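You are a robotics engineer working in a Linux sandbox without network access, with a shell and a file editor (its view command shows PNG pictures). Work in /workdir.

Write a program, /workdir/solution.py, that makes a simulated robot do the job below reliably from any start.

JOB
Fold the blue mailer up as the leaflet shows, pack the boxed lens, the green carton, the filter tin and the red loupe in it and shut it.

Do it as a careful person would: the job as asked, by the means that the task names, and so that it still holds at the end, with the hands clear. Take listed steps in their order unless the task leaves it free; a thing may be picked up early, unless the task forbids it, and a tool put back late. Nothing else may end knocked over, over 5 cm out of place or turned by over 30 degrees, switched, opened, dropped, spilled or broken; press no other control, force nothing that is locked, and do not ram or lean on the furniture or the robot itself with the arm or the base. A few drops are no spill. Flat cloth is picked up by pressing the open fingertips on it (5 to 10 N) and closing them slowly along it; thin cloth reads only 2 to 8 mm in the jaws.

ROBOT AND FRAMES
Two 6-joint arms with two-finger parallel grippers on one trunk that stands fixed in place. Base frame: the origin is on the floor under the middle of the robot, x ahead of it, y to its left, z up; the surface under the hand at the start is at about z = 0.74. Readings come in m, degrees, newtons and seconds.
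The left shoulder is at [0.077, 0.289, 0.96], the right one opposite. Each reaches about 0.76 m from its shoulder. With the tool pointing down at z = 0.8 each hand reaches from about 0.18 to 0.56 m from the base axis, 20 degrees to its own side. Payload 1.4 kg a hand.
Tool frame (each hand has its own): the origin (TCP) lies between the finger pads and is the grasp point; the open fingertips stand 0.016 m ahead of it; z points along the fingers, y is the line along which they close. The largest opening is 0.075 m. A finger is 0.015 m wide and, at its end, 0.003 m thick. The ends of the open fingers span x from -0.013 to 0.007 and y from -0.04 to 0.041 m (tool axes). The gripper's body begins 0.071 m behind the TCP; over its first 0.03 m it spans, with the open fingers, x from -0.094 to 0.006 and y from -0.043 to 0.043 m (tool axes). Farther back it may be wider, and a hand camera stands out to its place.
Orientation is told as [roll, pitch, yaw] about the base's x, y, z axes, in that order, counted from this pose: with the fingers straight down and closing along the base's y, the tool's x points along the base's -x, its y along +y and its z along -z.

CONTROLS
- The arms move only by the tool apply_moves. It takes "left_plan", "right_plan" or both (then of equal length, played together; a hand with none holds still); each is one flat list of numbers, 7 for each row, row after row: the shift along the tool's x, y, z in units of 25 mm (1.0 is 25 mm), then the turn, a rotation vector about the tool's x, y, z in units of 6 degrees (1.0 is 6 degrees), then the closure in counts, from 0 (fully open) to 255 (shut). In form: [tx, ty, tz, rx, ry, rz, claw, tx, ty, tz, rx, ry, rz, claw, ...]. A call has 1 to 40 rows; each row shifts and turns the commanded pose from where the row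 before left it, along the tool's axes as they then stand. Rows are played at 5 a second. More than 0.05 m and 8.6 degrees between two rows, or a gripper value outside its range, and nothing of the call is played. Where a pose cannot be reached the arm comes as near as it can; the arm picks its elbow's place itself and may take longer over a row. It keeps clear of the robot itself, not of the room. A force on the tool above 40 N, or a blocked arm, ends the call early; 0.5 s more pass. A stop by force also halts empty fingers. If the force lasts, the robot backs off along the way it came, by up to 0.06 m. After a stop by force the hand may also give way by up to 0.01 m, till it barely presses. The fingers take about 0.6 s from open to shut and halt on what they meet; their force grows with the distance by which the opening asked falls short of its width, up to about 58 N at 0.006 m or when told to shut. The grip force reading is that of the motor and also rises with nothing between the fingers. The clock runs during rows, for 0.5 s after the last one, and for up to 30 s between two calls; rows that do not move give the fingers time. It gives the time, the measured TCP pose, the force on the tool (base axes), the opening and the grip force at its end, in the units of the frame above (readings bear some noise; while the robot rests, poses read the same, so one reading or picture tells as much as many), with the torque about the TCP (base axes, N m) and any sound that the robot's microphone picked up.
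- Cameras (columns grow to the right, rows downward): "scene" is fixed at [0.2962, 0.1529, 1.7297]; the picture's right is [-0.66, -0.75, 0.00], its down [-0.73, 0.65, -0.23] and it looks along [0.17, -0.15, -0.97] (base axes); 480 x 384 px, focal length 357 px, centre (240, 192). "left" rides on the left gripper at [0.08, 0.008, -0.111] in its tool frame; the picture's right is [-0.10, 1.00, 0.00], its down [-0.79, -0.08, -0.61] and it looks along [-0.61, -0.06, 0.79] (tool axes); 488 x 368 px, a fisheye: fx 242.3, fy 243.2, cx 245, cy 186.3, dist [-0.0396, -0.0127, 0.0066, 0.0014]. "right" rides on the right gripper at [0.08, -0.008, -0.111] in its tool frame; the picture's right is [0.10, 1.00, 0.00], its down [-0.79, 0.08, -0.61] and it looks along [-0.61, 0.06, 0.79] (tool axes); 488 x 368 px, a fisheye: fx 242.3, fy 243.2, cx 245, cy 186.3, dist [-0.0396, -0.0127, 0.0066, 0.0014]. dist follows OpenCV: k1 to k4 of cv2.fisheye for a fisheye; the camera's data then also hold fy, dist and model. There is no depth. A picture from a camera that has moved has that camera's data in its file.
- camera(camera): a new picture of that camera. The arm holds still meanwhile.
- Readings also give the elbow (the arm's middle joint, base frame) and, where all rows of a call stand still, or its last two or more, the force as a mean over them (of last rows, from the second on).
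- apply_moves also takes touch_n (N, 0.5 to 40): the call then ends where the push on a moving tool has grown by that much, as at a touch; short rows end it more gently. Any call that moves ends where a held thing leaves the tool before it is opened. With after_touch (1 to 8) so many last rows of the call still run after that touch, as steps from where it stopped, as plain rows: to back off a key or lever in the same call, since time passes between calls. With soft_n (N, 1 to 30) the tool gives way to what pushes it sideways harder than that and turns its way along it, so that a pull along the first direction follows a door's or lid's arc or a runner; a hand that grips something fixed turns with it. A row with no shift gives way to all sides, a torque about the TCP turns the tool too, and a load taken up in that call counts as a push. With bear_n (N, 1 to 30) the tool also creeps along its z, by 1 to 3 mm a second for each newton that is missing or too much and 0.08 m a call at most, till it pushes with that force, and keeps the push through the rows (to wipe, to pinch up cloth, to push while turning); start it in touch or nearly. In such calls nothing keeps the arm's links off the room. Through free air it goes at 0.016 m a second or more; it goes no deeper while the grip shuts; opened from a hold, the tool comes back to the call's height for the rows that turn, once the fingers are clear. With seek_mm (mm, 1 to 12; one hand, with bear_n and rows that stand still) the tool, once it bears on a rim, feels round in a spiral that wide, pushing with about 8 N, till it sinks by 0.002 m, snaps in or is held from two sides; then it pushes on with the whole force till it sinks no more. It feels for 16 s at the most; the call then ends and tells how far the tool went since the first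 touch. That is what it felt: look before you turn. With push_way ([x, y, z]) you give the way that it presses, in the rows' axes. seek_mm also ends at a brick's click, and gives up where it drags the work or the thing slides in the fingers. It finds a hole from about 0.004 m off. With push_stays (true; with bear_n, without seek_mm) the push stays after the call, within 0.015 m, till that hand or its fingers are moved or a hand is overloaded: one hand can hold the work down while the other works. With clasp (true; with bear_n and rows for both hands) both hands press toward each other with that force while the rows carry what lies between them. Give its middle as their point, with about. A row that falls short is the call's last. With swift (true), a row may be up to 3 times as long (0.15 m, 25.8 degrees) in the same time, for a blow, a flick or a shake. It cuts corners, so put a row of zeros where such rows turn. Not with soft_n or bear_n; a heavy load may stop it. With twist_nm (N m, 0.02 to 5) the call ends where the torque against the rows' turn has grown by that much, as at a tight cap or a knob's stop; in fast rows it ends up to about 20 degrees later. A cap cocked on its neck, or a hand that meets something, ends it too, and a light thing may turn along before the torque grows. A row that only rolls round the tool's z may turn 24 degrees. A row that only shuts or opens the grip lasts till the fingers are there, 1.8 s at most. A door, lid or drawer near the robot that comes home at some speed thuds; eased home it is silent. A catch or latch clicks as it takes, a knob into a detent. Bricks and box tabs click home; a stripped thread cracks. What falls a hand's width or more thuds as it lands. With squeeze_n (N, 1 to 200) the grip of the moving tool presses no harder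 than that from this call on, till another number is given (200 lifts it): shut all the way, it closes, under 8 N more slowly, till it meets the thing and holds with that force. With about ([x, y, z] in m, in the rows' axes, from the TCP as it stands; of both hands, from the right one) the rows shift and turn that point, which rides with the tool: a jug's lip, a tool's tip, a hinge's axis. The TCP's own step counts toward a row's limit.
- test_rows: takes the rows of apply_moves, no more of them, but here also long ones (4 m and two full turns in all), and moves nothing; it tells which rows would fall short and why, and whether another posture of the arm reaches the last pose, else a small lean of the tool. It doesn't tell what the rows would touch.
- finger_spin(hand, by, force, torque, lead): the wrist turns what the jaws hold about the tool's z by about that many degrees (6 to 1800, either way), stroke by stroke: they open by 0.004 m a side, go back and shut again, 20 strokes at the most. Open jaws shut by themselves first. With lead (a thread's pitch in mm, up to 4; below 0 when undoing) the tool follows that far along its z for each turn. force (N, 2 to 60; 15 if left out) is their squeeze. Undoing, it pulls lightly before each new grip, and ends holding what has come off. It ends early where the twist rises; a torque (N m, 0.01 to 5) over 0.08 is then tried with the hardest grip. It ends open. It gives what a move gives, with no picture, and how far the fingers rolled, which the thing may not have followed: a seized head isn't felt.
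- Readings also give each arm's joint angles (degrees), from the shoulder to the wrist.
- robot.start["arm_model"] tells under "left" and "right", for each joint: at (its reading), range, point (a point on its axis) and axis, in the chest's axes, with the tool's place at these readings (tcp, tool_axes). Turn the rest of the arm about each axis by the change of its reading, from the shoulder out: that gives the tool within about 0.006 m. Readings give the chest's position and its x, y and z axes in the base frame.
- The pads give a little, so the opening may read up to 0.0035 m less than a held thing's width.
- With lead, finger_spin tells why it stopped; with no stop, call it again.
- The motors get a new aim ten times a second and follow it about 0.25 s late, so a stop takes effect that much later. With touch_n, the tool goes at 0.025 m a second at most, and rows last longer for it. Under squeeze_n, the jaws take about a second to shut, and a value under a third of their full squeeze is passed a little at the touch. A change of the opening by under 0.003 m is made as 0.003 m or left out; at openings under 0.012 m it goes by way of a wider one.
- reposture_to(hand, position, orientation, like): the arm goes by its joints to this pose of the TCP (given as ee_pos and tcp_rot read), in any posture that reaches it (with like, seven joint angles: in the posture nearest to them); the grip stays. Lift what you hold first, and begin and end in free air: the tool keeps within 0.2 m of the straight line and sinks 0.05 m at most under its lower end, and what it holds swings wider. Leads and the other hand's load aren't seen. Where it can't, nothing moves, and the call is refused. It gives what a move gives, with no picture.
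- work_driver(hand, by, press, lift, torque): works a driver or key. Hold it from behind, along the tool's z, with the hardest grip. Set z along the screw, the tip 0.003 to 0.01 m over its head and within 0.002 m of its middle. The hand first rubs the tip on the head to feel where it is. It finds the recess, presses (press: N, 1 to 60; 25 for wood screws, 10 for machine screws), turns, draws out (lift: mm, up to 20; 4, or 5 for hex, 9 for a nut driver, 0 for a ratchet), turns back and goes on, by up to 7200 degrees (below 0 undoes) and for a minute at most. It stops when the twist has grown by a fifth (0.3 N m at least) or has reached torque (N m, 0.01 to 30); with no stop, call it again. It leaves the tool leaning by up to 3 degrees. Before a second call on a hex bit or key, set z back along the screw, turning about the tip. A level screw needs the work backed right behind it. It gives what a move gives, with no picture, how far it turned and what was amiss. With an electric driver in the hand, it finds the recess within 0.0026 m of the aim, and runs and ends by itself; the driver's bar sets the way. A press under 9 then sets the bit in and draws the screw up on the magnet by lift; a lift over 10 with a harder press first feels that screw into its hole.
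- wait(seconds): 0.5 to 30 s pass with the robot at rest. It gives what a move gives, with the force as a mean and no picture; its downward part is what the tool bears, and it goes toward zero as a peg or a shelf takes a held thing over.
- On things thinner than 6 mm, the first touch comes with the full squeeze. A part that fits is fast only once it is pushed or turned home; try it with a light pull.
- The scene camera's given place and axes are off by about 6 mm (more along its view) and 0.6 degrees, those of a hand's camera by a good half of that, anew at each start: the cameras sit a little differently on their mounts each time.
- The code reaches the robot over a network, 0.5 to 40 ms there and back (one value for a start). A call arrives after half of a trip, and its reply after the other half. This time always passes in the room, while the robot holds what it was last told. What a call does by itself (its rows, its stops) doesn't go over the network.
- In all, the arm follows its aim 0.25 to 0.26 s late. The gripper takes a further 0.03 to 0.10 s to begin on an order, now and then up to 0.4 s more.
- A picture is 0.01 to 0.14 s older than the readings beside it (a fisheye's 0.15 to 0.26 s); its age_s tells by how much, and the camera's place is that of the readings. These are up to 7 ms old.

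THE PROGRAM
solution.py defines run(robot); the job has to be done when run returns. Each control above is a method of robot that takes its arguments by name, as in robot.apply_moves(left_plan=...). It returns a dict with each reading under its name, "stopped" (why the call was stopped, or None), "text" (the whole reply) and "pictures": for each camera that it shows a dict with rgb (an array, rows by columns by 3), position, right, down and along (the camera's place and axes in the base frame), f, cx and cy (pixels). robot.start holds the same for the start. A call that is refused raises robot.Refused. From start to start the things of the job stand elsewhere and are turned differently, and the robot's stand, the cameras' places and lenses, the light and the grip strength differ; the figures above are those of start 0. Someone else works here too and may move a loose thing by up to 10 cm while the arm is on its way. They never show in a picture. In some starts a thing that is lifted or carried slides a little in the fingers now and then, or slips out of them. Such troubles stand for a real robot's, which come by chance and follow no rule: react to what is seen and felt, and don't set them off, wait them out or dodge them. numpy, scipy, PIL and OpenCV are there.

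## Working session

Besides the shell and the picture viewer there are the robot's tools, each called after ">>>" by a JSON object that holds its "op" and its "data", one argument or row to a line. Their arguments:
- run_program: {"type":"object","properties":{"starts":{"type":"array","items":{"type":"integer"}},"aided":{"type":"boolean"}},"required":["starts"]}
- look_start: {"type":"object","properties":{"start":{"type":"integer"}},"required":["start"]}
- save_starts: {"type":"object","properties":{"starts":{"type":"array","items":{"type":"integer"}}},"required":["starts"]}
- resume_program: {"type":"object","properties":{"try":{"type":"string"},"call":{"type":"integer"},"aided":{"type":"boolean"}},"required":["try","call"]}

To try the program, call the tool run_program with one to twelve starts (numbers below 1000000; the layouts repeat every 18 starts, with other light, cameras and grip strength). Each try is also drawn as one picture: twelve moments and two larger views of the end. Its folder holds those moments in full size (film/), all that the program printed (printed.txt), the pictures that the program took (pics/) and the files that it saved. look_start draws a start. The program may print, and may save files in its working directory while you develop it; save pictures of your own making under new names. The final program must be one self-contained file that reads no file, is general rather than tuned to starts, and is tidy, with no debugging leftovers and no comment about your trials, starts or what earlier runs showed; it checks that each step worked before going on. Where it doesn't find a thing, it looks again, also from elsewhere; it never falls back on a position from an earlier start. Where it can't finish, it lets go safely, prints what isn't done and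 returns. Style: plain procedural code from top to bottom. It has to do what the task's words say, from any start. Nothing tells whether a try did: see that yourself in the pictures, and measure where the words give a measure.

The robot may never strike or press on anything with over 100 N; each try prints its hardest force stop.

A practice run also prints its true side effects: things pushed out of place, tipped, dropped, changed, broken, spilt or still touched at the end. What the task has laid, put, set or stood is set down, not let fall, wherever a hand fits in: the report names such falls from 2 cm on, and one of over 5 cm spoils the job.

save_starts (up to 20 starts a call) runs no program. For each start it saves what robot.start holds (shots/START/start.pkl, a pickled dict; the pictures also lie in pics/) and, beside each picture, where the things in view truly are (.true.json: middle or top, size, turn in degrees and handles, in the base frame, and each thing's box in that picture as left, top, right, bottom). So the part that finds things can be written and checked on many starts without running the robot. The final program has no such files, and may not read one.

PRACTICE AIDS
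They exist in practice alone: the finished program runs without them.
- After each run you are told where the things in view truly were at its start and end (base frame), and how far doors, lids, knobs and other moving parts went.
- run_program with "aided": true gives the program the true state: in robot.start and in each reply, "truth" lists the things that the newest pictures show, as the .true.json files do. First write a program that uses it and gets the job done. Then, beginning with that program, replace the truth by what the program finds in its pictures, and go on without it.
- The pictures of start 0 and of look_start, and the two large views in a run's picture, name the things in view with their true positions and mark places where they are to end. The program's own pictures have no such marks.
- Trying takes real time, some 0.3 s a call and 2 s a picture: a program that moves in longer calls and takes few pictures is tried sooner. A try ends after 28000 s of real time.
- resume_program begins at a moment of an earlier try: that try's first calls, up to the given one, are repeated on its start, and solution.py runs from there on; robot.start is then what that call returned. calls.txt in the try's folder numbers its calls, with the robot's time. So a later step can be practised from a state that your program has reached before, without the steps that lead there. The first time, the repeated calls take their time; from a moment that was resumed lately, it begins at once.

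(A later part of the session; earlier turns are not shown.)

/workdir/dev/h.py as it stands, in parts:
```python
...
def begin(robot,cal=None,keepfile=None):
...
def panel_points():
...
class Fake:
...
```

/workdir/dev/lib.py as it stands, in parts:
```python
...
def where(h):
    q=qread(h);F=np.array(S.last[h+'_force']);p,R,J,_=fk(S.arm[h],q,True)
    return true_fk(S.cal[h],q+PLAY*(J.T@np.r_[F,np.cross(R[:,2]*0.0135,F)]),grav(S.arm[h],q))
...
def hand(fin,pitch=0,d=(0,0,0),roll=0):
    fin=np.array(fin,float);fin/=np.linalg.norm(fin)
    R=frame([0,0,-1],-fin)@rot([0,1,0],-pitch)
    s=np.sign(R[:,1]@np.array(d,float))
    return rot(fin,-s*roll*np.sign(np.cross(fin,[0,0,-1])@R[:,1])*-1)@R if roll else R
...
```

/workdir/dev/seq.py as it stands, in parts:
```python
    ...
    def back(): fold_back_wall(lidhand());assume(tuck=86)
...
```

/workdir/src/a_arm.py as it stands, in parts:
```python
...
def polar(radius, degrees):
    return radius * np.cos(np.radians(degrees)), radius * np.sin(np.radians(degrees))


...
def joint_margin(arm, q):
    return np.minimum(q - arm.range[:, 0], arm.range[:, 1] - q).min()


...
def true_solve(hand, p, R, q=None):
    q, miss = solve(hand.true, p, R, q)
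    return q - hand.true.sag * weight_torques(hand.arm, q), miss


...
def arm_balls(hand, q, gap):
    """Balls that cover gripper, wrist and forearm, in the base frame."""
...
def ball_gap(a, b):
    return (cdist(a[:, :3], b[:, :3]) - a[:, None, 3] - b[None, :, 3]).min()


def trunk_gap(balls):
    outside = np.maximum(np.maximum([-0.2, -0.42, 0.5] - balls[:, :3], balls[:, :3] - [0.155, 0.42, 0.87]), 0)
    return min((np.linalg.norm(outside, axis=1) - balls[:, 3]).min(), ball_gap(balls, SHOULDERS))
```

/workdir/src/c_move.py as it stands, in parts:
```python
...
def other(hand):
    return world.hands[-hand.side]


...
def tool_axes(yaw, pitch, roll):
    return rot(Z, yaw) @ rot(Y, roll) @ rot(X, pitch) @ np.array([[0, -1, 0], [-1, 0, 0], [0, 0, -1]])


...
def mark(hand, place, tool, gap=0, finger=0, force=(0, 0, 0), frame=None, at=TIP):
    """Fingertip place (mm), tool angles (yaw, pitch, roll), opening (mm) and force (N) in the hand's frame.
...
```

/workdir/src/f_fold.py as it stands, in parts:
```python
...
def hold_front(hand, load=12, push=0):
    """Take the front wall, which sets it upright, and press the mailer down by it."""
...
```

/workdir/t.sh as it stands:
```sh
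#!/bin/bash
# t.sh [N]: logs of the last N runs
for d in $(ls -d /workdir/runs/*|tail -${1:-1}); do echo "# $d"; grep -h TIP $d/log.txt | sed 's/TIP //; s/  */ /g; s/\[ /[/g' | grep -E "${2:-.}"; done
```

>>> {"op": "resume_program", "data": {
  "try": "084_start0",
  "call": 261,
  "aided": true
}}

```text
start 0: the program ran to its end; ended at 900 s after 114 calls; force stops 1, the hardest at 45 N; side effects: mailer front is still touched; mailer left front ear is still touched; mailer right side is still touched; mailer right inner is still touched; picture: runs/091_start0/film.png
truly, at the start (base frame, m): blue mailer middle [0.554, -0.024, 0.741], turned 78.0 degrees; boxed lens middle [0.384, 0.222, 0.753], turned -65.0 degrees; blue mailer inside top [0.55, -0.023, 0.743], turned 78.0 degrees; green carton middle [0.519, 0.338, 0.751], turned 26.0 degrees; filter tin middle [0.403, -0.342, 0.75], turned 164.0 degrees; red loupe middle [0.544, -0.312, 0.754], turned -17.0 degrees; blue mailer right lid wing middle [0.402, 0.113, 0.741], turned to 0.0 degrees (shut 90.0, open 0.0); blue mailer tuck flap middle [0.302, 0.028, 0.741], turned to -0.0 degrees (shut 90.0, open 0.0); blue mailer lid middle [0.383, 0.011, 0.741], turned to -0.0 degrees (shut 90.0, open 0.0); blue mailer right back ear middle [0.492, 0.107, 0.741], turned to 0.0 degrees (shut 90.0, open 0.0); blue mailer left lid wing middle [0.361, -0.09, 0.741], turned to 0.0 degrees (shut 90.0, open 0.0); blue mailer back wall middle [0.467, -0.006, 0.741], turned to -0.0 degrees (shut 90.0, open 0.0); blue mailer left back ear middle [0.446, -0.12, 0.741], turned to 0.0 degrees (shut 90.0, open 0.0); blue mailer right outer wall middle [0.578, 0.096, 0.741], turned to -0.0 degrees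 (shut 90.0, open 0.0); blue mailer right wall top middle [0.585, 0.128, 0.741], turned to 0.0 degrees (shut 90.0, open 0.0); blue mailer right inner wall middle [0.591, 0.159, 0.741], turned to 0.0 degrees (shut 90.0, open 0.0)
truly, at the end (base frame, m): blue mailer middle [0.389, 0.008, 0.742], turned -91.0 degrees; boxed lens middle [0.389, 0.394, 0.753], turned -122.0 degrees; blue mailer inside top [0.393, 0.008, 0.743], turned -91.0 degrees; green carton middle [0.519, 0.338, 0.751], turned 26.0 degrees; filter tin middle [0.373, -0.409, 0.75], turned -66.0 degrees; red loupe middle [0.552, -0.414, 0.754], turned -46.0 degrees; blue mailer right wall top middle [0.387, -0.084, 0.803], turned to 25.0 degrees (shut 90.0, open 0.0); blue mailer right inner wall middle [0.388, -0.064, 0.784], turned to 114.3 degrees (shut 90.0, open 0.0); blue mailer right outer wall middle [0.387, -0.085, 0.771], turned to 89.7 degrees (shut 90.0, open 0.0); blue mailer right back ear middle [0.429, -0.082, 0.775], turned to 89.5 degrees (shut 90.0, open 0.0); blue mailer right front ear middle [0.355, -0.081, 0.769], turned to 89.5 degrees (shut 90.0, open 0.0); blue mailer front wall middle [0.33, 0.009, 0.77], turned to 90.7 degrees (shut 90.0, open 0.0); blue mailer left outer wall middle [0.39, 0.131, 0.742], turned to 0.4 degrees (shut 90.0, open 0.0); blue mailer right lid wing middle [0.462, -0.087, 0.859], turned to 54.1 degrees (shut 90.0, open 0.0); blue mailer back wall middle [0.456, 0.007, 0.77], turned to 74.2 degrees (shut 90.0, open 0.0); blue mailer left back ear middle [0.431, 0.098, 0.775], turned to 89.0 degrees (shut 90.0, open 0.0)
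truly, parts that move: blue mailer right lid wing turns from 90 (shut) to 0 (open) degrees: 0 at the start, 0 to 103.6 on the way, 54.1 at the end; blue mailer tuck flap turns from 90 (shut) to 0 (open) degrees: -0 at the start, -0 to 93.9 on the way, 75.1 at the end; blue mailer lid turns from 90 (shut) to 0 (open) degrees: -0 at the start, -13.4 to 11.2 on the way, -0.1 at the end; blue mailer right back ear turns from 90 (shut) to 0 (open) degrees: 0 at the start, -33 to 137.8 on the way, 89.5 at the end; blue mailer left lid wing turns from 90 (shut) to 0 (open) degrees: 0 at the start, 0 to 0.1 on the way, 0 at the end; blue mailer back wall turns from 90 (shut) to 0 (open) degrees: -0 at the start, -0 to 150.9 on the way, 74.2 at the end; blue mailer left back ear turns from 90 (shut) to 0 (open) degrees: 0 at the start, -33 to 172 on the way, 89 at the end; blue mailer right outer wall turns from 90 (shut) to 0 (open) degrees: -0 at the start, -0 to 90.5 on the way, 89.7 at the end
```

```bash
cd /workdir; ./t.sh | cut -c1-150
```

```text
# /workdir/runs/091_start0
268 l lifted [183 -1 124] F [2 -2 -1] g2 o21 front=18 back=32 lid=11 tuck=77 X=392 Y=-17 yaw=-9
271 l rest [270 -1 14] F [0 0 0] g0 o21 back=9 lid=0 tuck=84
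272 l (140, 42) [174 4 89] F [2 1 0] g0 o22 back=34 lid=11
273 l (43, 126) [26 3 41] F [1 0 2] g0 o22 back=133 lid=0
274 l (143, 14) [22 2 33] F [3 -1 16] g0 o21 back=140 lid=-11 tuck=87 bearR=-11 bearL=-11
278 l (165, 24) [15 -2 21] F [7 -2 29] g0 o1 back=151 lid=0 tuck=75 bearR=-33 bearL=-33
279 l (54, 60) [94 1 41] F [-1 0 -1] g0 o1 back=89 bearR=-18 bearL=-18
== keep back call 283 
289 r (43, 135) [27 37 32] F [5 -1 6] g0 o30 front=137 back=83 fearR=-4 fearL=-4
290 r (165, 24) [18 35 15] F [11 -1 28] g0 o30 front=162 fearR=-78 fearL=-79
291 r (54, 60) [86 37 46] F [0 1 -1] g0 o30 front=86 fearR=-39 fearL=-39
== keep front call 298 
302 l carried [35 -71 23] F [1 -1 3] g2 o1 front=89 X=386 Y=2 yaw=-91
== keep turn call 305 front=86
309 r front [41 -61 17] F [2 -1 11] g2 o1 front=90 back=82 X=384
312 l ear [66 45 4] F [2 -3 2] g0 o12 back=73 bearL=172
313 l left [161 -10 82] F [-1 0 -1] g0 o12 bearL=89
316 l ear [63 -38 12] F [0 2 -1] g0 o14 fearL=159
317 l left [159 -6 82] F [-1 0 -1] g0 o12 fearL=81
== keep earsL call 322 front=86
326 l front [48 -55 11] F [-1 -1 11] g2 o1 front=90 fearL=69 X=387
329 r ear [63 47 11] F [2 -3 1] g0 o14 back=78 bearR=138 wingR=104 X=392 Y=11 yaw=-88
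330 r left [147 -13 89] F [-1 1 -1] g0 o12 bearR=70 wingR=52
333 r ear [62 -37 16] F [1 4 -1] g0 o17 back=82 fearR=170 fearL=66 X=387 Y=8 yaw=-91
334 r left [149 -11 90] F [-1 1 0] g0 o13 fearR=88 wingR=49
== keep earsR call 336 back=75
338 r righted [115 47 119] F [0 3 -1] g0 o15 back=82
== keep righted call 341 
342 l front [45 -60 11] F [3 -2 22] g2 o1 
346 r 1.5 [197 -38 34] F [7 1 4] g57 o22 topR=21 innerR=25
347 r crack [167 -36 42] F [1 0 -1] g57 o22 outerR=17
350 l front [47 -57 11] F [0 0 12] g2 o1 outerR=4 topR=9 innerR=12 fearL=65
352 r low [230 -10 5] F [0 0 1] g0 o12 
353 r under [202 -11 4] F [1 0 1] g0 o14 
354 r (106, 12) [194 -10 25] F [0 1 0] g0 o14 outerR=10 topR=13 innerR=16
355 r (96, 22) [180 -8 42] F [2 0 -1] g0 o13 outerR=13 topR=19 innerR=23
356 r (82, 34) [162 -6 50] F [3 0 -1] g0 o13 outerR=26 wingR=52
357 r (73, 48) [137 -5 67] F [3 -2 -1] g10 o12 bearR=75 outerR=51 innerR=20
358 r (71, 66) [115 -4 80] F [3 1 1] g35 o12 bearR=82 outerR=71 topR=14 innerR=15 wingR=67
359 r (71, 80) [99 -5 83] F [3 0 2] g55 o12 bearR=87 outerR=84 topR=10 innerR=10 wingR=89
360 r (71, 88) [91 -6 83] F [5 -2 2] g55 o11 fearR=90 bearR=91 outerR=90 innerR=8 wingR=102
== keep sideR call 361 
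362 r (92, 73) [77 -8 79] F [3 0 1] g55 o13 bearR=93 topR=25 innerR=26 wingR=54
363 r (89, 73) [72 -10 77] F [4 0 2] g55 o14 topR=33 innerR=27
364 r (83, 69) [67 -9 69] F [2 1 4] g52 o13 bearR=98 topR=52
365 r (78, 61) [68 -8 59] F [2 -1 6] g46 o15 fearR=93 bearR=96 topR=41 innerR=66
366 r (75, 65) [67 2 64] F [0 0 1] g43 o15 fearR=89 bearR=87 outerR=83 topR=44 innerR=59
367 r (60, 63) [55 3 62] F [3 -3 3] g46 o12 bearR=93 outerR=89 innerR=54
368 r (56, 48) [53 9 48] F [2 -2 5] g43 o13 back=71 topR=35 innerR=82
369 r (58, 38) [57 10 42] F [3 -5 10] g39 o12 fearR=91 topR=28 innerR=98
370 r (63, 29) [61 11 41] F [3 -11 21] g36 o13 bearR=92 topR=22 innerR=106
371 r (69, 22) [65 11 41] F [5 -15 27] g33 o14 fearR=93 topR=21 innerR=110
372 r (76, 18) [69 10 39] F [6 -19 27] g30 o13 back=73 fearR=90 bearR=90 innerR=113
373 r (15, 18, 3) [98 10 40] F [5 -20 29] g29 o14 topR=22
374 r (15, 0, 3) [98 10 40] F [5 -19 29] g27 o14 
FAIL Trouble the right arm was stopped: stopped in row 4 (right hand): the force on the tool passed its limit at 45 N (the readings are from after the
```

```bash
cd /workdir
cat > dev/opt.py <<'E'
exec(open('/workdir/dev/h.py').read())
def cloud(boxes):
    P=[];N=[];b0=world.box
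    for b in boxes:
        world.box=dict(b0,**b)
        for n,p in panel_points().items():
            p=p[p[:,2]>.7445];P.append(p);N+=[n]*len(p)
    world.box=b0
    return cKDTree(np.vstack(P)),N
def rate(hand,m,T,skip=(0,1),cap=30):
    q,e=true_solve(hand,*m[:2])
    if e>1e-3: return -99,'reach'
    B=arm_balls(hand,q,m[2]);o=other(hand);C=np.delete(B,[*skip,*[k+11 for k in skip]],0);d,i=T[0].query(C[:,:3]);d=(d-C[:,3])*1e3
    return min((d.min(),T[1][i[d.argmin()]]),(trunk_gap(B)*1e3-5,'trunk'),(ball_gap(B,arm_balls(o,o.q,o.gap))*1e3-12,'other'),(joint_margin(hand.arm,q)*2.,'joint'),((C[:,2]-C[:,3]).min()*1e3-737,'table'),(cap,'ok'))
def dp(hand,stations,tools,maxturn=22,skip=(0,1),cap=20,pen=0.02):
    """stations: (mark maker, list of box states). Maximises a soft minimum of the clearances."""
    A=np.array([tool_axes(*t) for t in tools]);ang=np.degrees(np.arccos(np.clip((np.einsum('aij,bij->ab',A,A)-1)/2,-1,1)))
    step=np.where(ang<=maxturn,pen*ang**2/10,1e9);cost=0;back=[];R=[]
    for f,boxes in stations:
        T=cloud(boxes);r=[rate(hand,f(t),T,skip,cap) for t in tools];R.append(r);c=np.exp((cap-np.maximum([x[0] for x in r],-40))/5)
        if len(R)>1: tot=cost[:,None]+step;back.append(tot.argmin(0));cost=tot.min(0)+c
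        else: cost=c
    k=[cost.argmin()]
    for b in back[::-1]: k.append(b[k[-1]])
    for r,i in zip(R,k[::-1]): print(tools[i],round(r[i][0]),r[i][1],end=' | ')
    print()
E
cat > /tmp/e.py <<'E'
exec(open('/workdir/dev/opt.py').read())
L,R=begin(Fake(0),keepfile=('091','turn'))
world.box.update(x=.39,y=0,yaw=-90,back=80,lid=0,tuck=80,front=90,bearR=-20,fearR=-38,bearL=88,fearL=85)
hold_front(L);hand=R
def st(end,angle):
    cos,sin=polar(1,angle);p=(90+38*cos+5*sin,end*(61-38*sin+5*cos),18);e='bearR' if end>0 else 'fearR'
    return (lambda t:mark(hand,p,t)),[{e:max(angle,-20 if end>0 else -38)+8,'back':b,**({'bearR':88} if end<0 else {})} for b in (68,78,90)]
tools=list(itertools.product(range(-40,61,20),range(0,61,10),range(0,61,10)))
A=(-65,-30,0,30,60,90,120,150,170)
old=[(0,8,50),(0,4,50),(0,0,50),(0,0,50),(0,10,45),(0,25,35),(0,40,25),(0,45,20),(0,45,20)]
print([(lambda r:(round(r[0]),r[1]))(rate(hand,st(1,a)[0](t),cloud(st(1,a)[1]))) for a,t in zip(A,old)])
dp(hand,[st(1,a) for a in A],tools)
old=[(62,40,0),(56,42,0),(50,42,0),(45,42,0),(35,35,10),(20,20,20),(10,14,25),(0,12,28),(0,12,28)]
print([(lambda r:(round(r[0]),r[1]))(rate(hand,st(-1,a)[0](t),cloud(st(-1,a)[1]))) for a,t in zip(A,old)])
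tools=list(itertools.product(range(-20,101,15),range(0,51,10),range(-10,51,10)))
dp(hand,[st(-1,a) for a in A],tools)
E
cd /tmp; time python3 e.py
```

```text
[(6, 'wingR'), (-1, 'bearR'), (0, 'bearR'), (8, 'bearR'), (12, 'bearR'), (-7, 'wingR'), (7, 'wingR'), (4, 'wingR'), (-8, 'lid')]
(20, 10, 60) 15 bearR | (20, 10, 60) 4 bearR | (20, 0, 50) 3 bearR | (20, 10, 60) 11 bearR | (0, 0, 60) 19 bearR | (-20, 0, 60) 20 ok | (-40, 0, 60) 20 ok | (-40, 20, 60) 18 bearR | (-20, 50, 50) 12 fearR | 
[(11, 'fearR'), (-1, 'fearR'), (6, 'fearR'), (7, 'fearR'), (5, 'fearR'), (1, 'wingR'), (-3, 'wingR'), (5, 'fearR'), (0, 'fearR')]
(55, 40, -10) 17 fearR | (40, 40, -10) 5 trunk | (40, 50, -10) 12 fearR | (40, 50, 10) 12 fearR | (40, 50, 30) 18 fearR | (40, 50, 40) 18 fearR | (25, 40, 50) 13 bearR | (-5, 10, 50) 8 fearR | (-5, 0, 50) 3 wingR | 
real	0m19.578s
user	0m19.443s
sys	0m0.124s
```

```bash
cd /workdir && cat > /tmp/e.py <<'E'
exec(open('/workdir/dev/opt.py').read())
L,R=begin(Fake(0),keepfile=('091','turn'))
world.box.update(x=.39,y=0,yaw=-90,back=80,lid=0,tuck=80,front=90,bearR=-20,fearR=-38,bearL=88,fearL=85)
T=cloud([dict(front=0,fearL=0),{}]);keepi=[i for i,n in enumerate(T[1]) if n!='front'];T=(cKDTree(T[0].data[keepi]),[T[1][i] for i in keepi])
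T=cloud([{}]);keepi=[i for i,n in enumerate(T[1]) if n!='front'];T=(cKDTree(T[0].data[keepi]),[T[1][i] for i in keepi])
for u,z,t in [(40,20,(90,42,0)),(48,11,(90,42,0)),(30,25,(90,42,0)),(25,22,(90,35,0)),(30,22,(90,30,0)),(30,25,(90,25,0))]:
    print(u,z,t,[(lambda r:(round(r[0]),r[1]))(rate(L,mark(L,(u,v,z),t,g),T)) for g,v in ((0,-59),(35,-59),(45,-63))])
hold_front(L);hand=R
def st(end,angle):
    cos,sin=polar(1,angle);p=(90+38*cos+5*sin,end*(61-38*sin+5*cos),18);e='bearR' if end>0 else 'fearR'
    return (lambda t:mark(hand,p,t)),[{e:max(angle,-20 if end>0 else -38)+8,'back':b,**({'bearR':88} if end<0 else {})} for b in (68,78,90)]
def show(end,S):
    out=[]
    for (a,t),(b,s) in zip(S,S[1:]+S[-1:]):
        for k in (0,.5):
            f,bx=st(end,a+(b-a)*k);r=rate(hand,f(np.add(t,np.subtract(s,t)*k)),cloud(bx));out.append(f'{a+(b-a)*k:.0f}:{r[0]:.0f}{r[1]}')
    print(*out)
show(1,[(-65,(15,10,58)),(-30,(15,5,58)),(0,(10,0,56)),(30,(5,0,56)),(60,(-5,0,58)),(90,(-20,5,58)),(120,(-30,15,55)),(150,(-30,30,50)),(170,(-25,42,45))])
show(1,[(-65,(15,10,56)),(-30,(15,5,56)),(0,(10,0,56)),(30,(5,0,56)),(60,(-5,0,56)),(90,(-20,10,54)),(120,(-25,25,48)),(150,(-25,38,40)),(170,(-25,42,35))])
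show(-1,[(-68,(60,40,-5)),(-35,(54,42,-5)),(0,(48,45,0)),(30,(42,45,10)),(60,(38,42,22)),(90,(30,35,32)),(120,(20,25,40)),(150,(5,15,42)),(170,(0,12,42))])
show(-1,[(-68,(60,40,-5)),(-35,(54,42,-5)),(0,(48,45,0)),(30,(42,45,10)),(60,(35,42,20)),(90,(25,35,28)),(120,(12,25,34)),(150,(0,18,36)),(170,(-5,15,36))])
E
cd /tmp; time python3 e.py
```

```text
40 20 (90, 42, 0) [(17, 'fearL'), (18, 'tuck'), (19, 'fearL')]
48 11 (90, 42, 0) [(5, 'fearL'), (7, 'fearL'), (7, 'fearL')]
30 25 (90, 42, 0) [(20, 'tuck'), (20, 'tuck'), (24, 'tuck')]
25 22 (90, 35, 0) [(20, 'tuck'), (20, 'tuck'), (24, 'tuck')]
30 22 (90, 30, 0) [(21, 'tuck'), (21, 'tuck'), (24, 'tuck')]
30 25 (90, 25, 0) [(23, 'tuck'), (23, 'tuck'), (26, 'tuck')]
-65:13bearR -48:9bearR -30:4bearR -15:1bearR 0:2bearR 15:6bearR 30:10bearR 45:15bearR 60:18bearR 75:21bearR 90:22bearR 105:20bearR 120:18bearR 135:16bearR 150:15bearR 160:14bearR 170:12bearR 170:12bearR
-65:13bearR -48:9bearR -30:4bearR -15:1bearR 0:2bearR 15:6bearR 30:10bearR 45:14bearR 60:18bearR 75:20bearR 90:20bearR 105:18bearR 120:16bearR 135:15bearR 150:14front 160:12bearR 170:7tuck 170:7tuck
-68:15fearR -52:7fearR -35:1fearR -18:4fearR 0:7fearR 15:9fearR 30:9fearR 45:10fearR 60:12fearR 75:12fearR 90:12fearR 105:11wingR 120:6wingR 135:9bearR 150:7fearR 160:5fearR 170:-0front 170:-0front
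-68:15fearR -52:7fearR -35:1fearR -18:4fearR 0:7fearR 15:9fearR 30:9fearR 45:10fearR 60:11fearR 75:11fearR 90:10fearR 105:9fearR 120:8fearR 135:6fearR 150:4fearR 160:1front 170:-5fearR 170:-5fearR
real	0m0.984s
user	0m1.123s
sys	0m0.045s
```

```bash
cd /workdir; wc -l src/*.py dev/*.py; cat src/f_fold.py
```

```text
   183 src/a_arm.py
    83 src/b_blank.py
   226 src/c_move.py
   203 src/d_see.py
   115 src/e_start.py
    97 src/e_tpush.py
   281 src/f_fold.py
   112 src/g_pack.py
    39 dev/cal.py
    26 dev/cam.py
    22 dev/col.py
     8 dev/ed.py
    14 dev/geo.py
     9 dev/grid.py
   180 dev/h.py
    42 dev/kin.py
   235 dev/lib.py
    38 dev/model.py
    17 dev/mont.py
    29 dev/ops.py
    26 dev/opt.py
     9 dev/replay.py
    10 dev/s_folds.py
    40 dev/seq.py
    12 dev/show.py
    42 dev/side_t.py
    13 dev/t.py
    52 dev/vis0.py
  2163 total
# ---------------------------------------------------------------- folding

def hold(hand, u, v, tool, push=0, load=20, z=1, aside=0):
    """Press the card down with the shut fingertips."""
    travel(hand, mark(hand, (u - aside, v, z + 30), tool))
    glide(hand, mark(hand, (u, v, z), tool), mark(hand, (u, v, z), tool, force=(-push, 0, -load)))


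def let_go(hand, shift=(0, 0, 90)):
    glide(hand, shifted(hand, (0, 0, 3)))
    glide(hand, shifted(hand, shift), step=20)
    rest(hand)


def crack(hand, hinge, length, v=0, end=((36, 12, -1.5), (50, 12, -3.5))):
    """Break the crease of a flap that lies flat: push on its edge with a pad and lift it by friction."""
    def pad(r, z, push=0, lift=0):
        return mark(hand, (hinge + r, v, z), (0, 0, 12), 57, 1, (-push, 0, lift))

    def raised(angle, push, lift):
        r, z = polar(length - 2, angle)
        return pad(r, z + 2, push, lift)

    travel(hand, pad(length + 9, 90))
    glide(hand, pad(length + 9, 15), step=20)
    glide(hand, pad(length + 9, 0), pad(length + 5, 0, 0, -2), *(pad(length - 2, 0, push, -2) for push in (3, 5, 8, 12)),
          raised(7, 12, 1.4), raised(13, 12, 2), step=4)
    for lift in (1.5, 3, 4.5, 6):
        glide(hand, raised(22, 12 - lift / 3, lift), step=4)
        note(hand, lift, 1)
        if fingertip(hand, 1)[2] > 0.34 * length + 1:
            break
    glide(hand, *(raised(*station) for station in end), step=4)
    note(hand, 'crack', 1)
    r, z = polar(length - 2, end[-1][0])
    glide(hand, pad(r + 3, z, 2), pad(length + 25, z + 5), step=8)
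    glide(hand, pad(length + 25, 80), step=20)


def swing(hand, hinge, v, stations, pitch=15):
    """Push a flap round with the shut fingertips. A station: radius, angle, the hand's roll, force."""
    marks = []
    for radius, angle, roll, force in stations:
        cos, sin = polar(1, angle)
        marks.append(mark(hand, (hinge + radius * cos, v, radius * sin + 1.5), (0, pitch, roll),
                          force=(-force * sin, 0, force * cos)))
    glide(hand, *marks)
    note(hand, stations[-1][:2])


def raise_flap(hand, hinge, length, v):
    """Get under a cracked flap and push it past the upright."""
    glide(hand, mark(hand, (hinge + length + 14, v, 30), (0, 15, 40)), step=20)
    r = length - 13
    swing(hand, hinge, v, [(length + 14, 1, 40, 0), (r + 4, 3, 40, 1), (r + 2, 20, 40, 3), (r, 45, 40, 4),
                           (r, 70, 40, 5), (r, 95, 40, 5), (r, 115, 40, 5), (r - 2, 135, 40, 6)])


def leave_flap(hand, hinge, v, radius):
    """Let a flap that is pressed over come back slowly."""
    swing(hand, hinge, v, [(radius, 140, 40, 3), (radius - 2, 115, 40, 0), (radius, 90, 40, 0), (radius + 10, 60, 40, 0)])


def fold_double(hand, hinge, length):
    """Fold a flap right over onto its neighbour, so that it then stays a little past the upright."""
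    crack(hand, hinge, length)
    raise_flap(hand, hinge, length, 0)
    r = length - 16
    swing(hand, hinge, 0, [(r, 160, 35, 7), (r, 178, 32, 8), (r, 178, 32, 14)])
    leave_flap(hand, hinge, 0, r)
    let_go(hand)
    let_go(other(hand), (0, 0, 40))


def press_wall(hand, v, *stations):
    """Press down on a wall that leans in. The force is so steep that it also keeps the mailer from sliding."""
    marks = []
    for angle, load in stations:
        u, z = polar(46, angle)
        marks.append(mark(hand, (59 + u, v, z + 1.5), (0, 5, 38), force=(-0.25 * load, 0, -load)))
    glide(hand, *marks)
    note(hand, stations[-1])


def lift_by_flap(hand, hinge, length, angle):
    """Break the crease of a flat panel: take the flap that stands at its end and lift it."""
    def grip(z, gap, turn=0):
        r, z = rot(Z, turn)[:2, :2] @ [length - 4, z]
        return mark(hand, (hinge + r, 0, z), (0, 10, -0.7 * turn), gap)

    travel(hand, grip(100, 45))
    glide(hand, grip(24, 45), step=12)
    glide(hand, grip(24, 0), grip(24, 0), grip(24, 0), grip(24, 0))
    glide(hand, *(grip(24, 0, turn) for turn in np.linspace(5, angle, 5)))
    note(hand, 'lifted')
    glide(hand, grip(24, 0, angle / 2.5), step=10)
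    glide(hand, *[grip(24, 45, angle / 2.5)] * 3, grip(90, 45, angle / 2.5), step=12)


def start_front_wall(hand):
    hold(other(hand), 0, 20, (0, 10, 45), push=4)
    crack(hand, 59, 58, 28)
    world.box["front"] = 25
    rest(hand)
    let_go(other(hand), (0, 0, 40))


def fold_tuck(hand):
    hold(other(hand), -160, 0, (90, 42, 0), push=6)
    fold_double(hand, 232, 51)


def fold_back_wall(hand):
    hold(other(hand), 28, 0, (0, 2, 52), load=18)
    lift_by_flap(hand, 59, 173, 42)
    glide(hand, mark(hand, (262, 0, 110), (0, 15, 45)), mark(hand, (262, 0, 20), (0, 15, 45)), step=20)
    note(hand, 'rest')
    swing(hand, 59, 0, [(200, 4, 45, 0), (160, 7, 48, 0), (155, 25, 50, 1), (140, 42, 50, 1)])
    swing(hand, 59, 0, [(95, 55, 50, 2), (50, 72, 45, 4), (47, 95, 40, 5), (47, 112, 40, 5), (43, 126, 40, 6)])
    press_wall(hand, 0, (140, 8), (143, 14))
    world.box["back"] = 142
    let_go(other(hand), (110, 0, 28))
    press_wall(hand, 0, (155, 20), (165, 24))
    leave_flap(hand, 59, 0, 44)
    world.box.update(back=85, bearL=-35, bearR=-35)
    let_go(hand, (150, 0, 0))


def fold_front_wall(hand):
    hold(other(hand), 30, -30, (35, 25, -20), push=4, aside=20)
    travel(hand, mark(hand, (131, 40, 60), (0, 15, 40)))
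    raise_flap(hand, 59, 58, 40)
    press_wall(hand, 40, (145, 12), (155, 20), (165, 24))
    leave_flap(hand, 59, 40, 44)
    world.box.update(front=85, fearL=-35, fearR=-35)
    let_go(hand)
    let_go(other(hand), (-30, 0, 30))


def turn_mailer(hand, x, y):
    """Take the front wall and slide the mailer to this place, with its lid away from the robot."""
    box = world.box
    first = np.array([box["x"], box["y"], wrap(box["yaw"], 90)])
    last = np.array([x, y, first[2] + wrap(-90 - box["yaw"])])

    def grip(z, gap, share=0):
        frame = own_frame(hand, *(first + (last - first) * share))
        return mark(hand, (-62, -28, z), (0, 20, 0), gap, frame=frame)

    travel(hand, grip(100, 45))
    glide(hand, grip(28, 45), step=12)
    glide(hand, *[grip(28, 0)] * 4)
    glide(hand, *(grip(32, 0, share) for share in np.linspace(0, 1, 19)), grip(28, 0, 1), step=8)
    note(hand, 'carried')
    box.update(x=x, y=y, yaw=-90)
    glide(hand, *[grip(28, 45, 1)] * 3, grip(100, 45, 1), step=12)
    rest(hand)


def hold_front(hand, load=12, push=0):
    """Take the front wall, which sets it upright, and press the mailer down by it."""
    def grip(v, z, gap, force=(0, 0, 0)):
        return mark(hand, (40, v, z), (90, 42, 0), gap, force=force)

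    if hand.gap > 0 or not hand.force.any():
        travel(hand, grip(-65, 95, 45))
        glide(hand, grip(-63, 20, 45), step=12)
        glide(hand, *[grip(-59, 20, 0)] * 4)
        world.box["front"] = 90
    glide(hand, grip(-59, 20, 0), grip(-59, 20, 0, (-push, 0, -load)))
    note(hand, 'front')


def leave_front(hand):
    glide(hand, shifted(hand), *[shifted(hand, gap=35)] * 3)
    glide(hand, shifted(hand, (0, -3, 75)), step=15)
    rest(hand)


def turn_ear(hand, end, stations):
    """Lead an ear round its upright crease with the shut fingertips. A station: the ear's angle, the tool's angles."""
    marks = []
    for angle, tool in stations:
        cos, sin = polar(1, angle)
        marks.append(mark(hand, (90 + 38 * cos + 5 * sin, end * (61 - 38 * sin + 5 * cos), 18), tool))
    glide(hand, *marks)
    note(hand, 'ear')
    tool = stations[-4][1]
    glide(hand, *marks[-2:-5:-1], mark(hand, (135, end * 10, 18), tool), mark(hand, (150, -10, 90), tool), step=10)
    note(hand, 'left')


def fold_back_ear(hand):
    travel(hand, mark(hand, (190, 130, 60), (0, 10, 50)))
    glide(hand, mark(hand, (140, 125, 18), (0, 10, 50)), step=12)
    turn_ear(hand, 1, [(-65, (0, 8, 50)), (-30, (0, 4, 50)), (0, (0, 0, 50)), (30, (0, 0, 50)), (60, (0, 10, 45)), (90, (0, 25, 35)),
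                       (120, (0, 40, 25)), (150, (0, 45, 20)), (175, (0, 45, 20))])


def fold_front_ear(hand):
    travel(hand, mark(hand, (102, -106, 80), (62, 40, 0)))
    turn_ear(hand, -1, [(-68, (62, 40, 0)), (-35, (56, 42, 0)), (0, (50, 42, 0)), (30, (45, 42, 0)), (60, (35, 35, 10)), (90, (20, 20, 20)),
                        (120, (10, 14, 25)), (150, (0, 12, 28)), (175, (0, 12, 28))])


def right_back_wall(hand):
    """Push the back wall upright from behind the lid's wing: if it leans, its ear stands too high for the side wall."""
    travel(hand, mark(hand, (165, 145, 105), (0, 10, 50)))
    glide(hand, *(mark(hand, (u, v, z), (0, 10, 50)) for u, v, z in ((116, 145, 105), (116, 90, 120), (116, 48, 120))), step=8)
    note(hand, 'righted')
    glide(hand, *(mark(hand, (u, 100, 120), (0, 10, 50)) for u in (116, 165)), step=8)


def raise_side(hand):
    """Stand a cracked side up with the inner fingertip, and open the hand meanwhile."""
    def tip(radius, angle, force, roll=42, gap=0):
        cos, sin = polar(1, angle)
        place = (93 + radius * cos + 2 * sin, -8, radius * sin + 2)
        return mark(hand, place, (0, 45 - 0.4 * roll, roll), gap, -1, (-force * sin, 0, force * cos))

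    travel(hand, tip(150, 20, 0))
    glide(hand, tip(138, 1.5, 0), step=8); note(hand, "low", -1)
    glide(hand, tip(110, 2, 0), step=8); note(hand, "under", -1)
    for a in [(106, 12, 1), (96, 22, 2), (82, 34, 2), (73, 48, 3, 42, 10), (71, 66, 3, 36, 35), (71, 80, 3, 30, 55), (71, 88, 3, 26, 55)]:
        glide(hand, tip(*a)); note(hand, a[:2], -1)


def roll_side(hand):
    """Fold the narrow top of a side, then lead its inner wall down while the outer finger backs the outer wall."""
    for u, v, z, roll, gap, force in (
            (92, -6, 73, 26, 55, (-8, 0, -3)), (89, -4, 73, 26, 55, (-9, 0, -5)), (83, 0, 69, 26, 52, (-6, 0, -8)),
            (78, 4, 61, 26, 45, (-3, 0, -9)), (75, 8, 65, 26, 42, (-1, 0, -2)), (60, 12, 63, 25, 45, (-2, 0, -2)),
            (56, 14, 48, 10, 44, (-1, 0, -4)), (58, 14, 38, 0, 40, (0, 0, -5)), (63, 14, 29, 0, 35, (0, 0, -6)),
            (69, 14, 22, 0, 29, (0, 0, -5)), (76, 14, 18, 0, 22, (0, 0, -3))):
        glide(hand, mark(hand, (u, v, z), (0, 45 - 0.4 * roll, roll), gap, -1, force))
        note(hand, (u, z), -1)


def lock_side(hand):
    """Pinch the wall, so that its tabs stand over their slots, press on its top with the palm and ease the grip."""
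    def palm(z, gap, load):
        return mark(hand, (90, 14, z), (0, 45, 0), gap, force=(0, 0, -load), at=PALM)

    for a in [(15, 18, 3), (15, 0, 3), (13, 0, 22), (13, 7, 22), (13, 10, 22), (13, 14, 22), (13, 20, 0), (18, 30, 0), (70, 30, 0)]:
        glide(hand, *[palm(*a)] * 3)
        note(hand, a, 1)


def at_wing(hand, radius, angle, z, tool, gap, finger=0, force=0, behind=0):
    """A mark on the arc of a wing, with the lid upright."""
    cos, sin = polar(1, angle)
    place = (82 + radius * cos + behind * sin, 60 - radius * sin + behind * cos, z)
    return mark(hand, place, tool, gap, finger, (-force * sin, -force * cos, 0))


def twist_wing(hand):
    """Break a wing's crease by turning the wing between the fingers."""
    def grip(radius, angle, gap):
        return at_wing(hand, radius, angle, 120 + (radius - 22) / 2, (90 - angle, 60, 0), gap)

    travel(hand, grip(85, 0, 40))
    glide(hand, grip(22, 0, 40), step=12)
    glide(hand, *[grip(22, 0, 0)] * 4, *(grip(22, angle, 0) for angle in range(10, 61, 10)))
    note(hand, 'turned')
    glide(hand, grip(22, 30, 0), *[grip(22, 30, 25)] * 3, grip(75, 30, 25), step=10)
    world.box["wing" + hand.name[0].upper()] = 28


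def wrap_wing(hand):
    """Fold a wing flat onto the lid with one finger while the other backs the lid."""
    def tip(radius, angle, gap, force=0):
        return at_wing(hand, radius, angle, 102, (90, 68, 0), gap, -1, force, 3)

    travel(hand, tip(75, -5, 50))
    glide(hand, tip(38, -5, 50), step=10)
    glide(hand, *(tip(*station) for station in (
        (38, 25, 50, 1), (38, 50, 55, 3), (37, 75, 58, 3), (35, 100, 58, 3), (32, 125, 46, 3), (29, 150, 28, 3),
        (27, 172, 12, 2), (27, 176, 0), (27, 176, 0), (27, 176, 0))))
    note(hand, 'wrapped')
    glide(hand, tip(27, 150, 30), tip(33, 110, 58), tip(50, 60, 62), tip(90, 30, 62))
    world.box["wing" + hand.name[0].upper()] = 95
```

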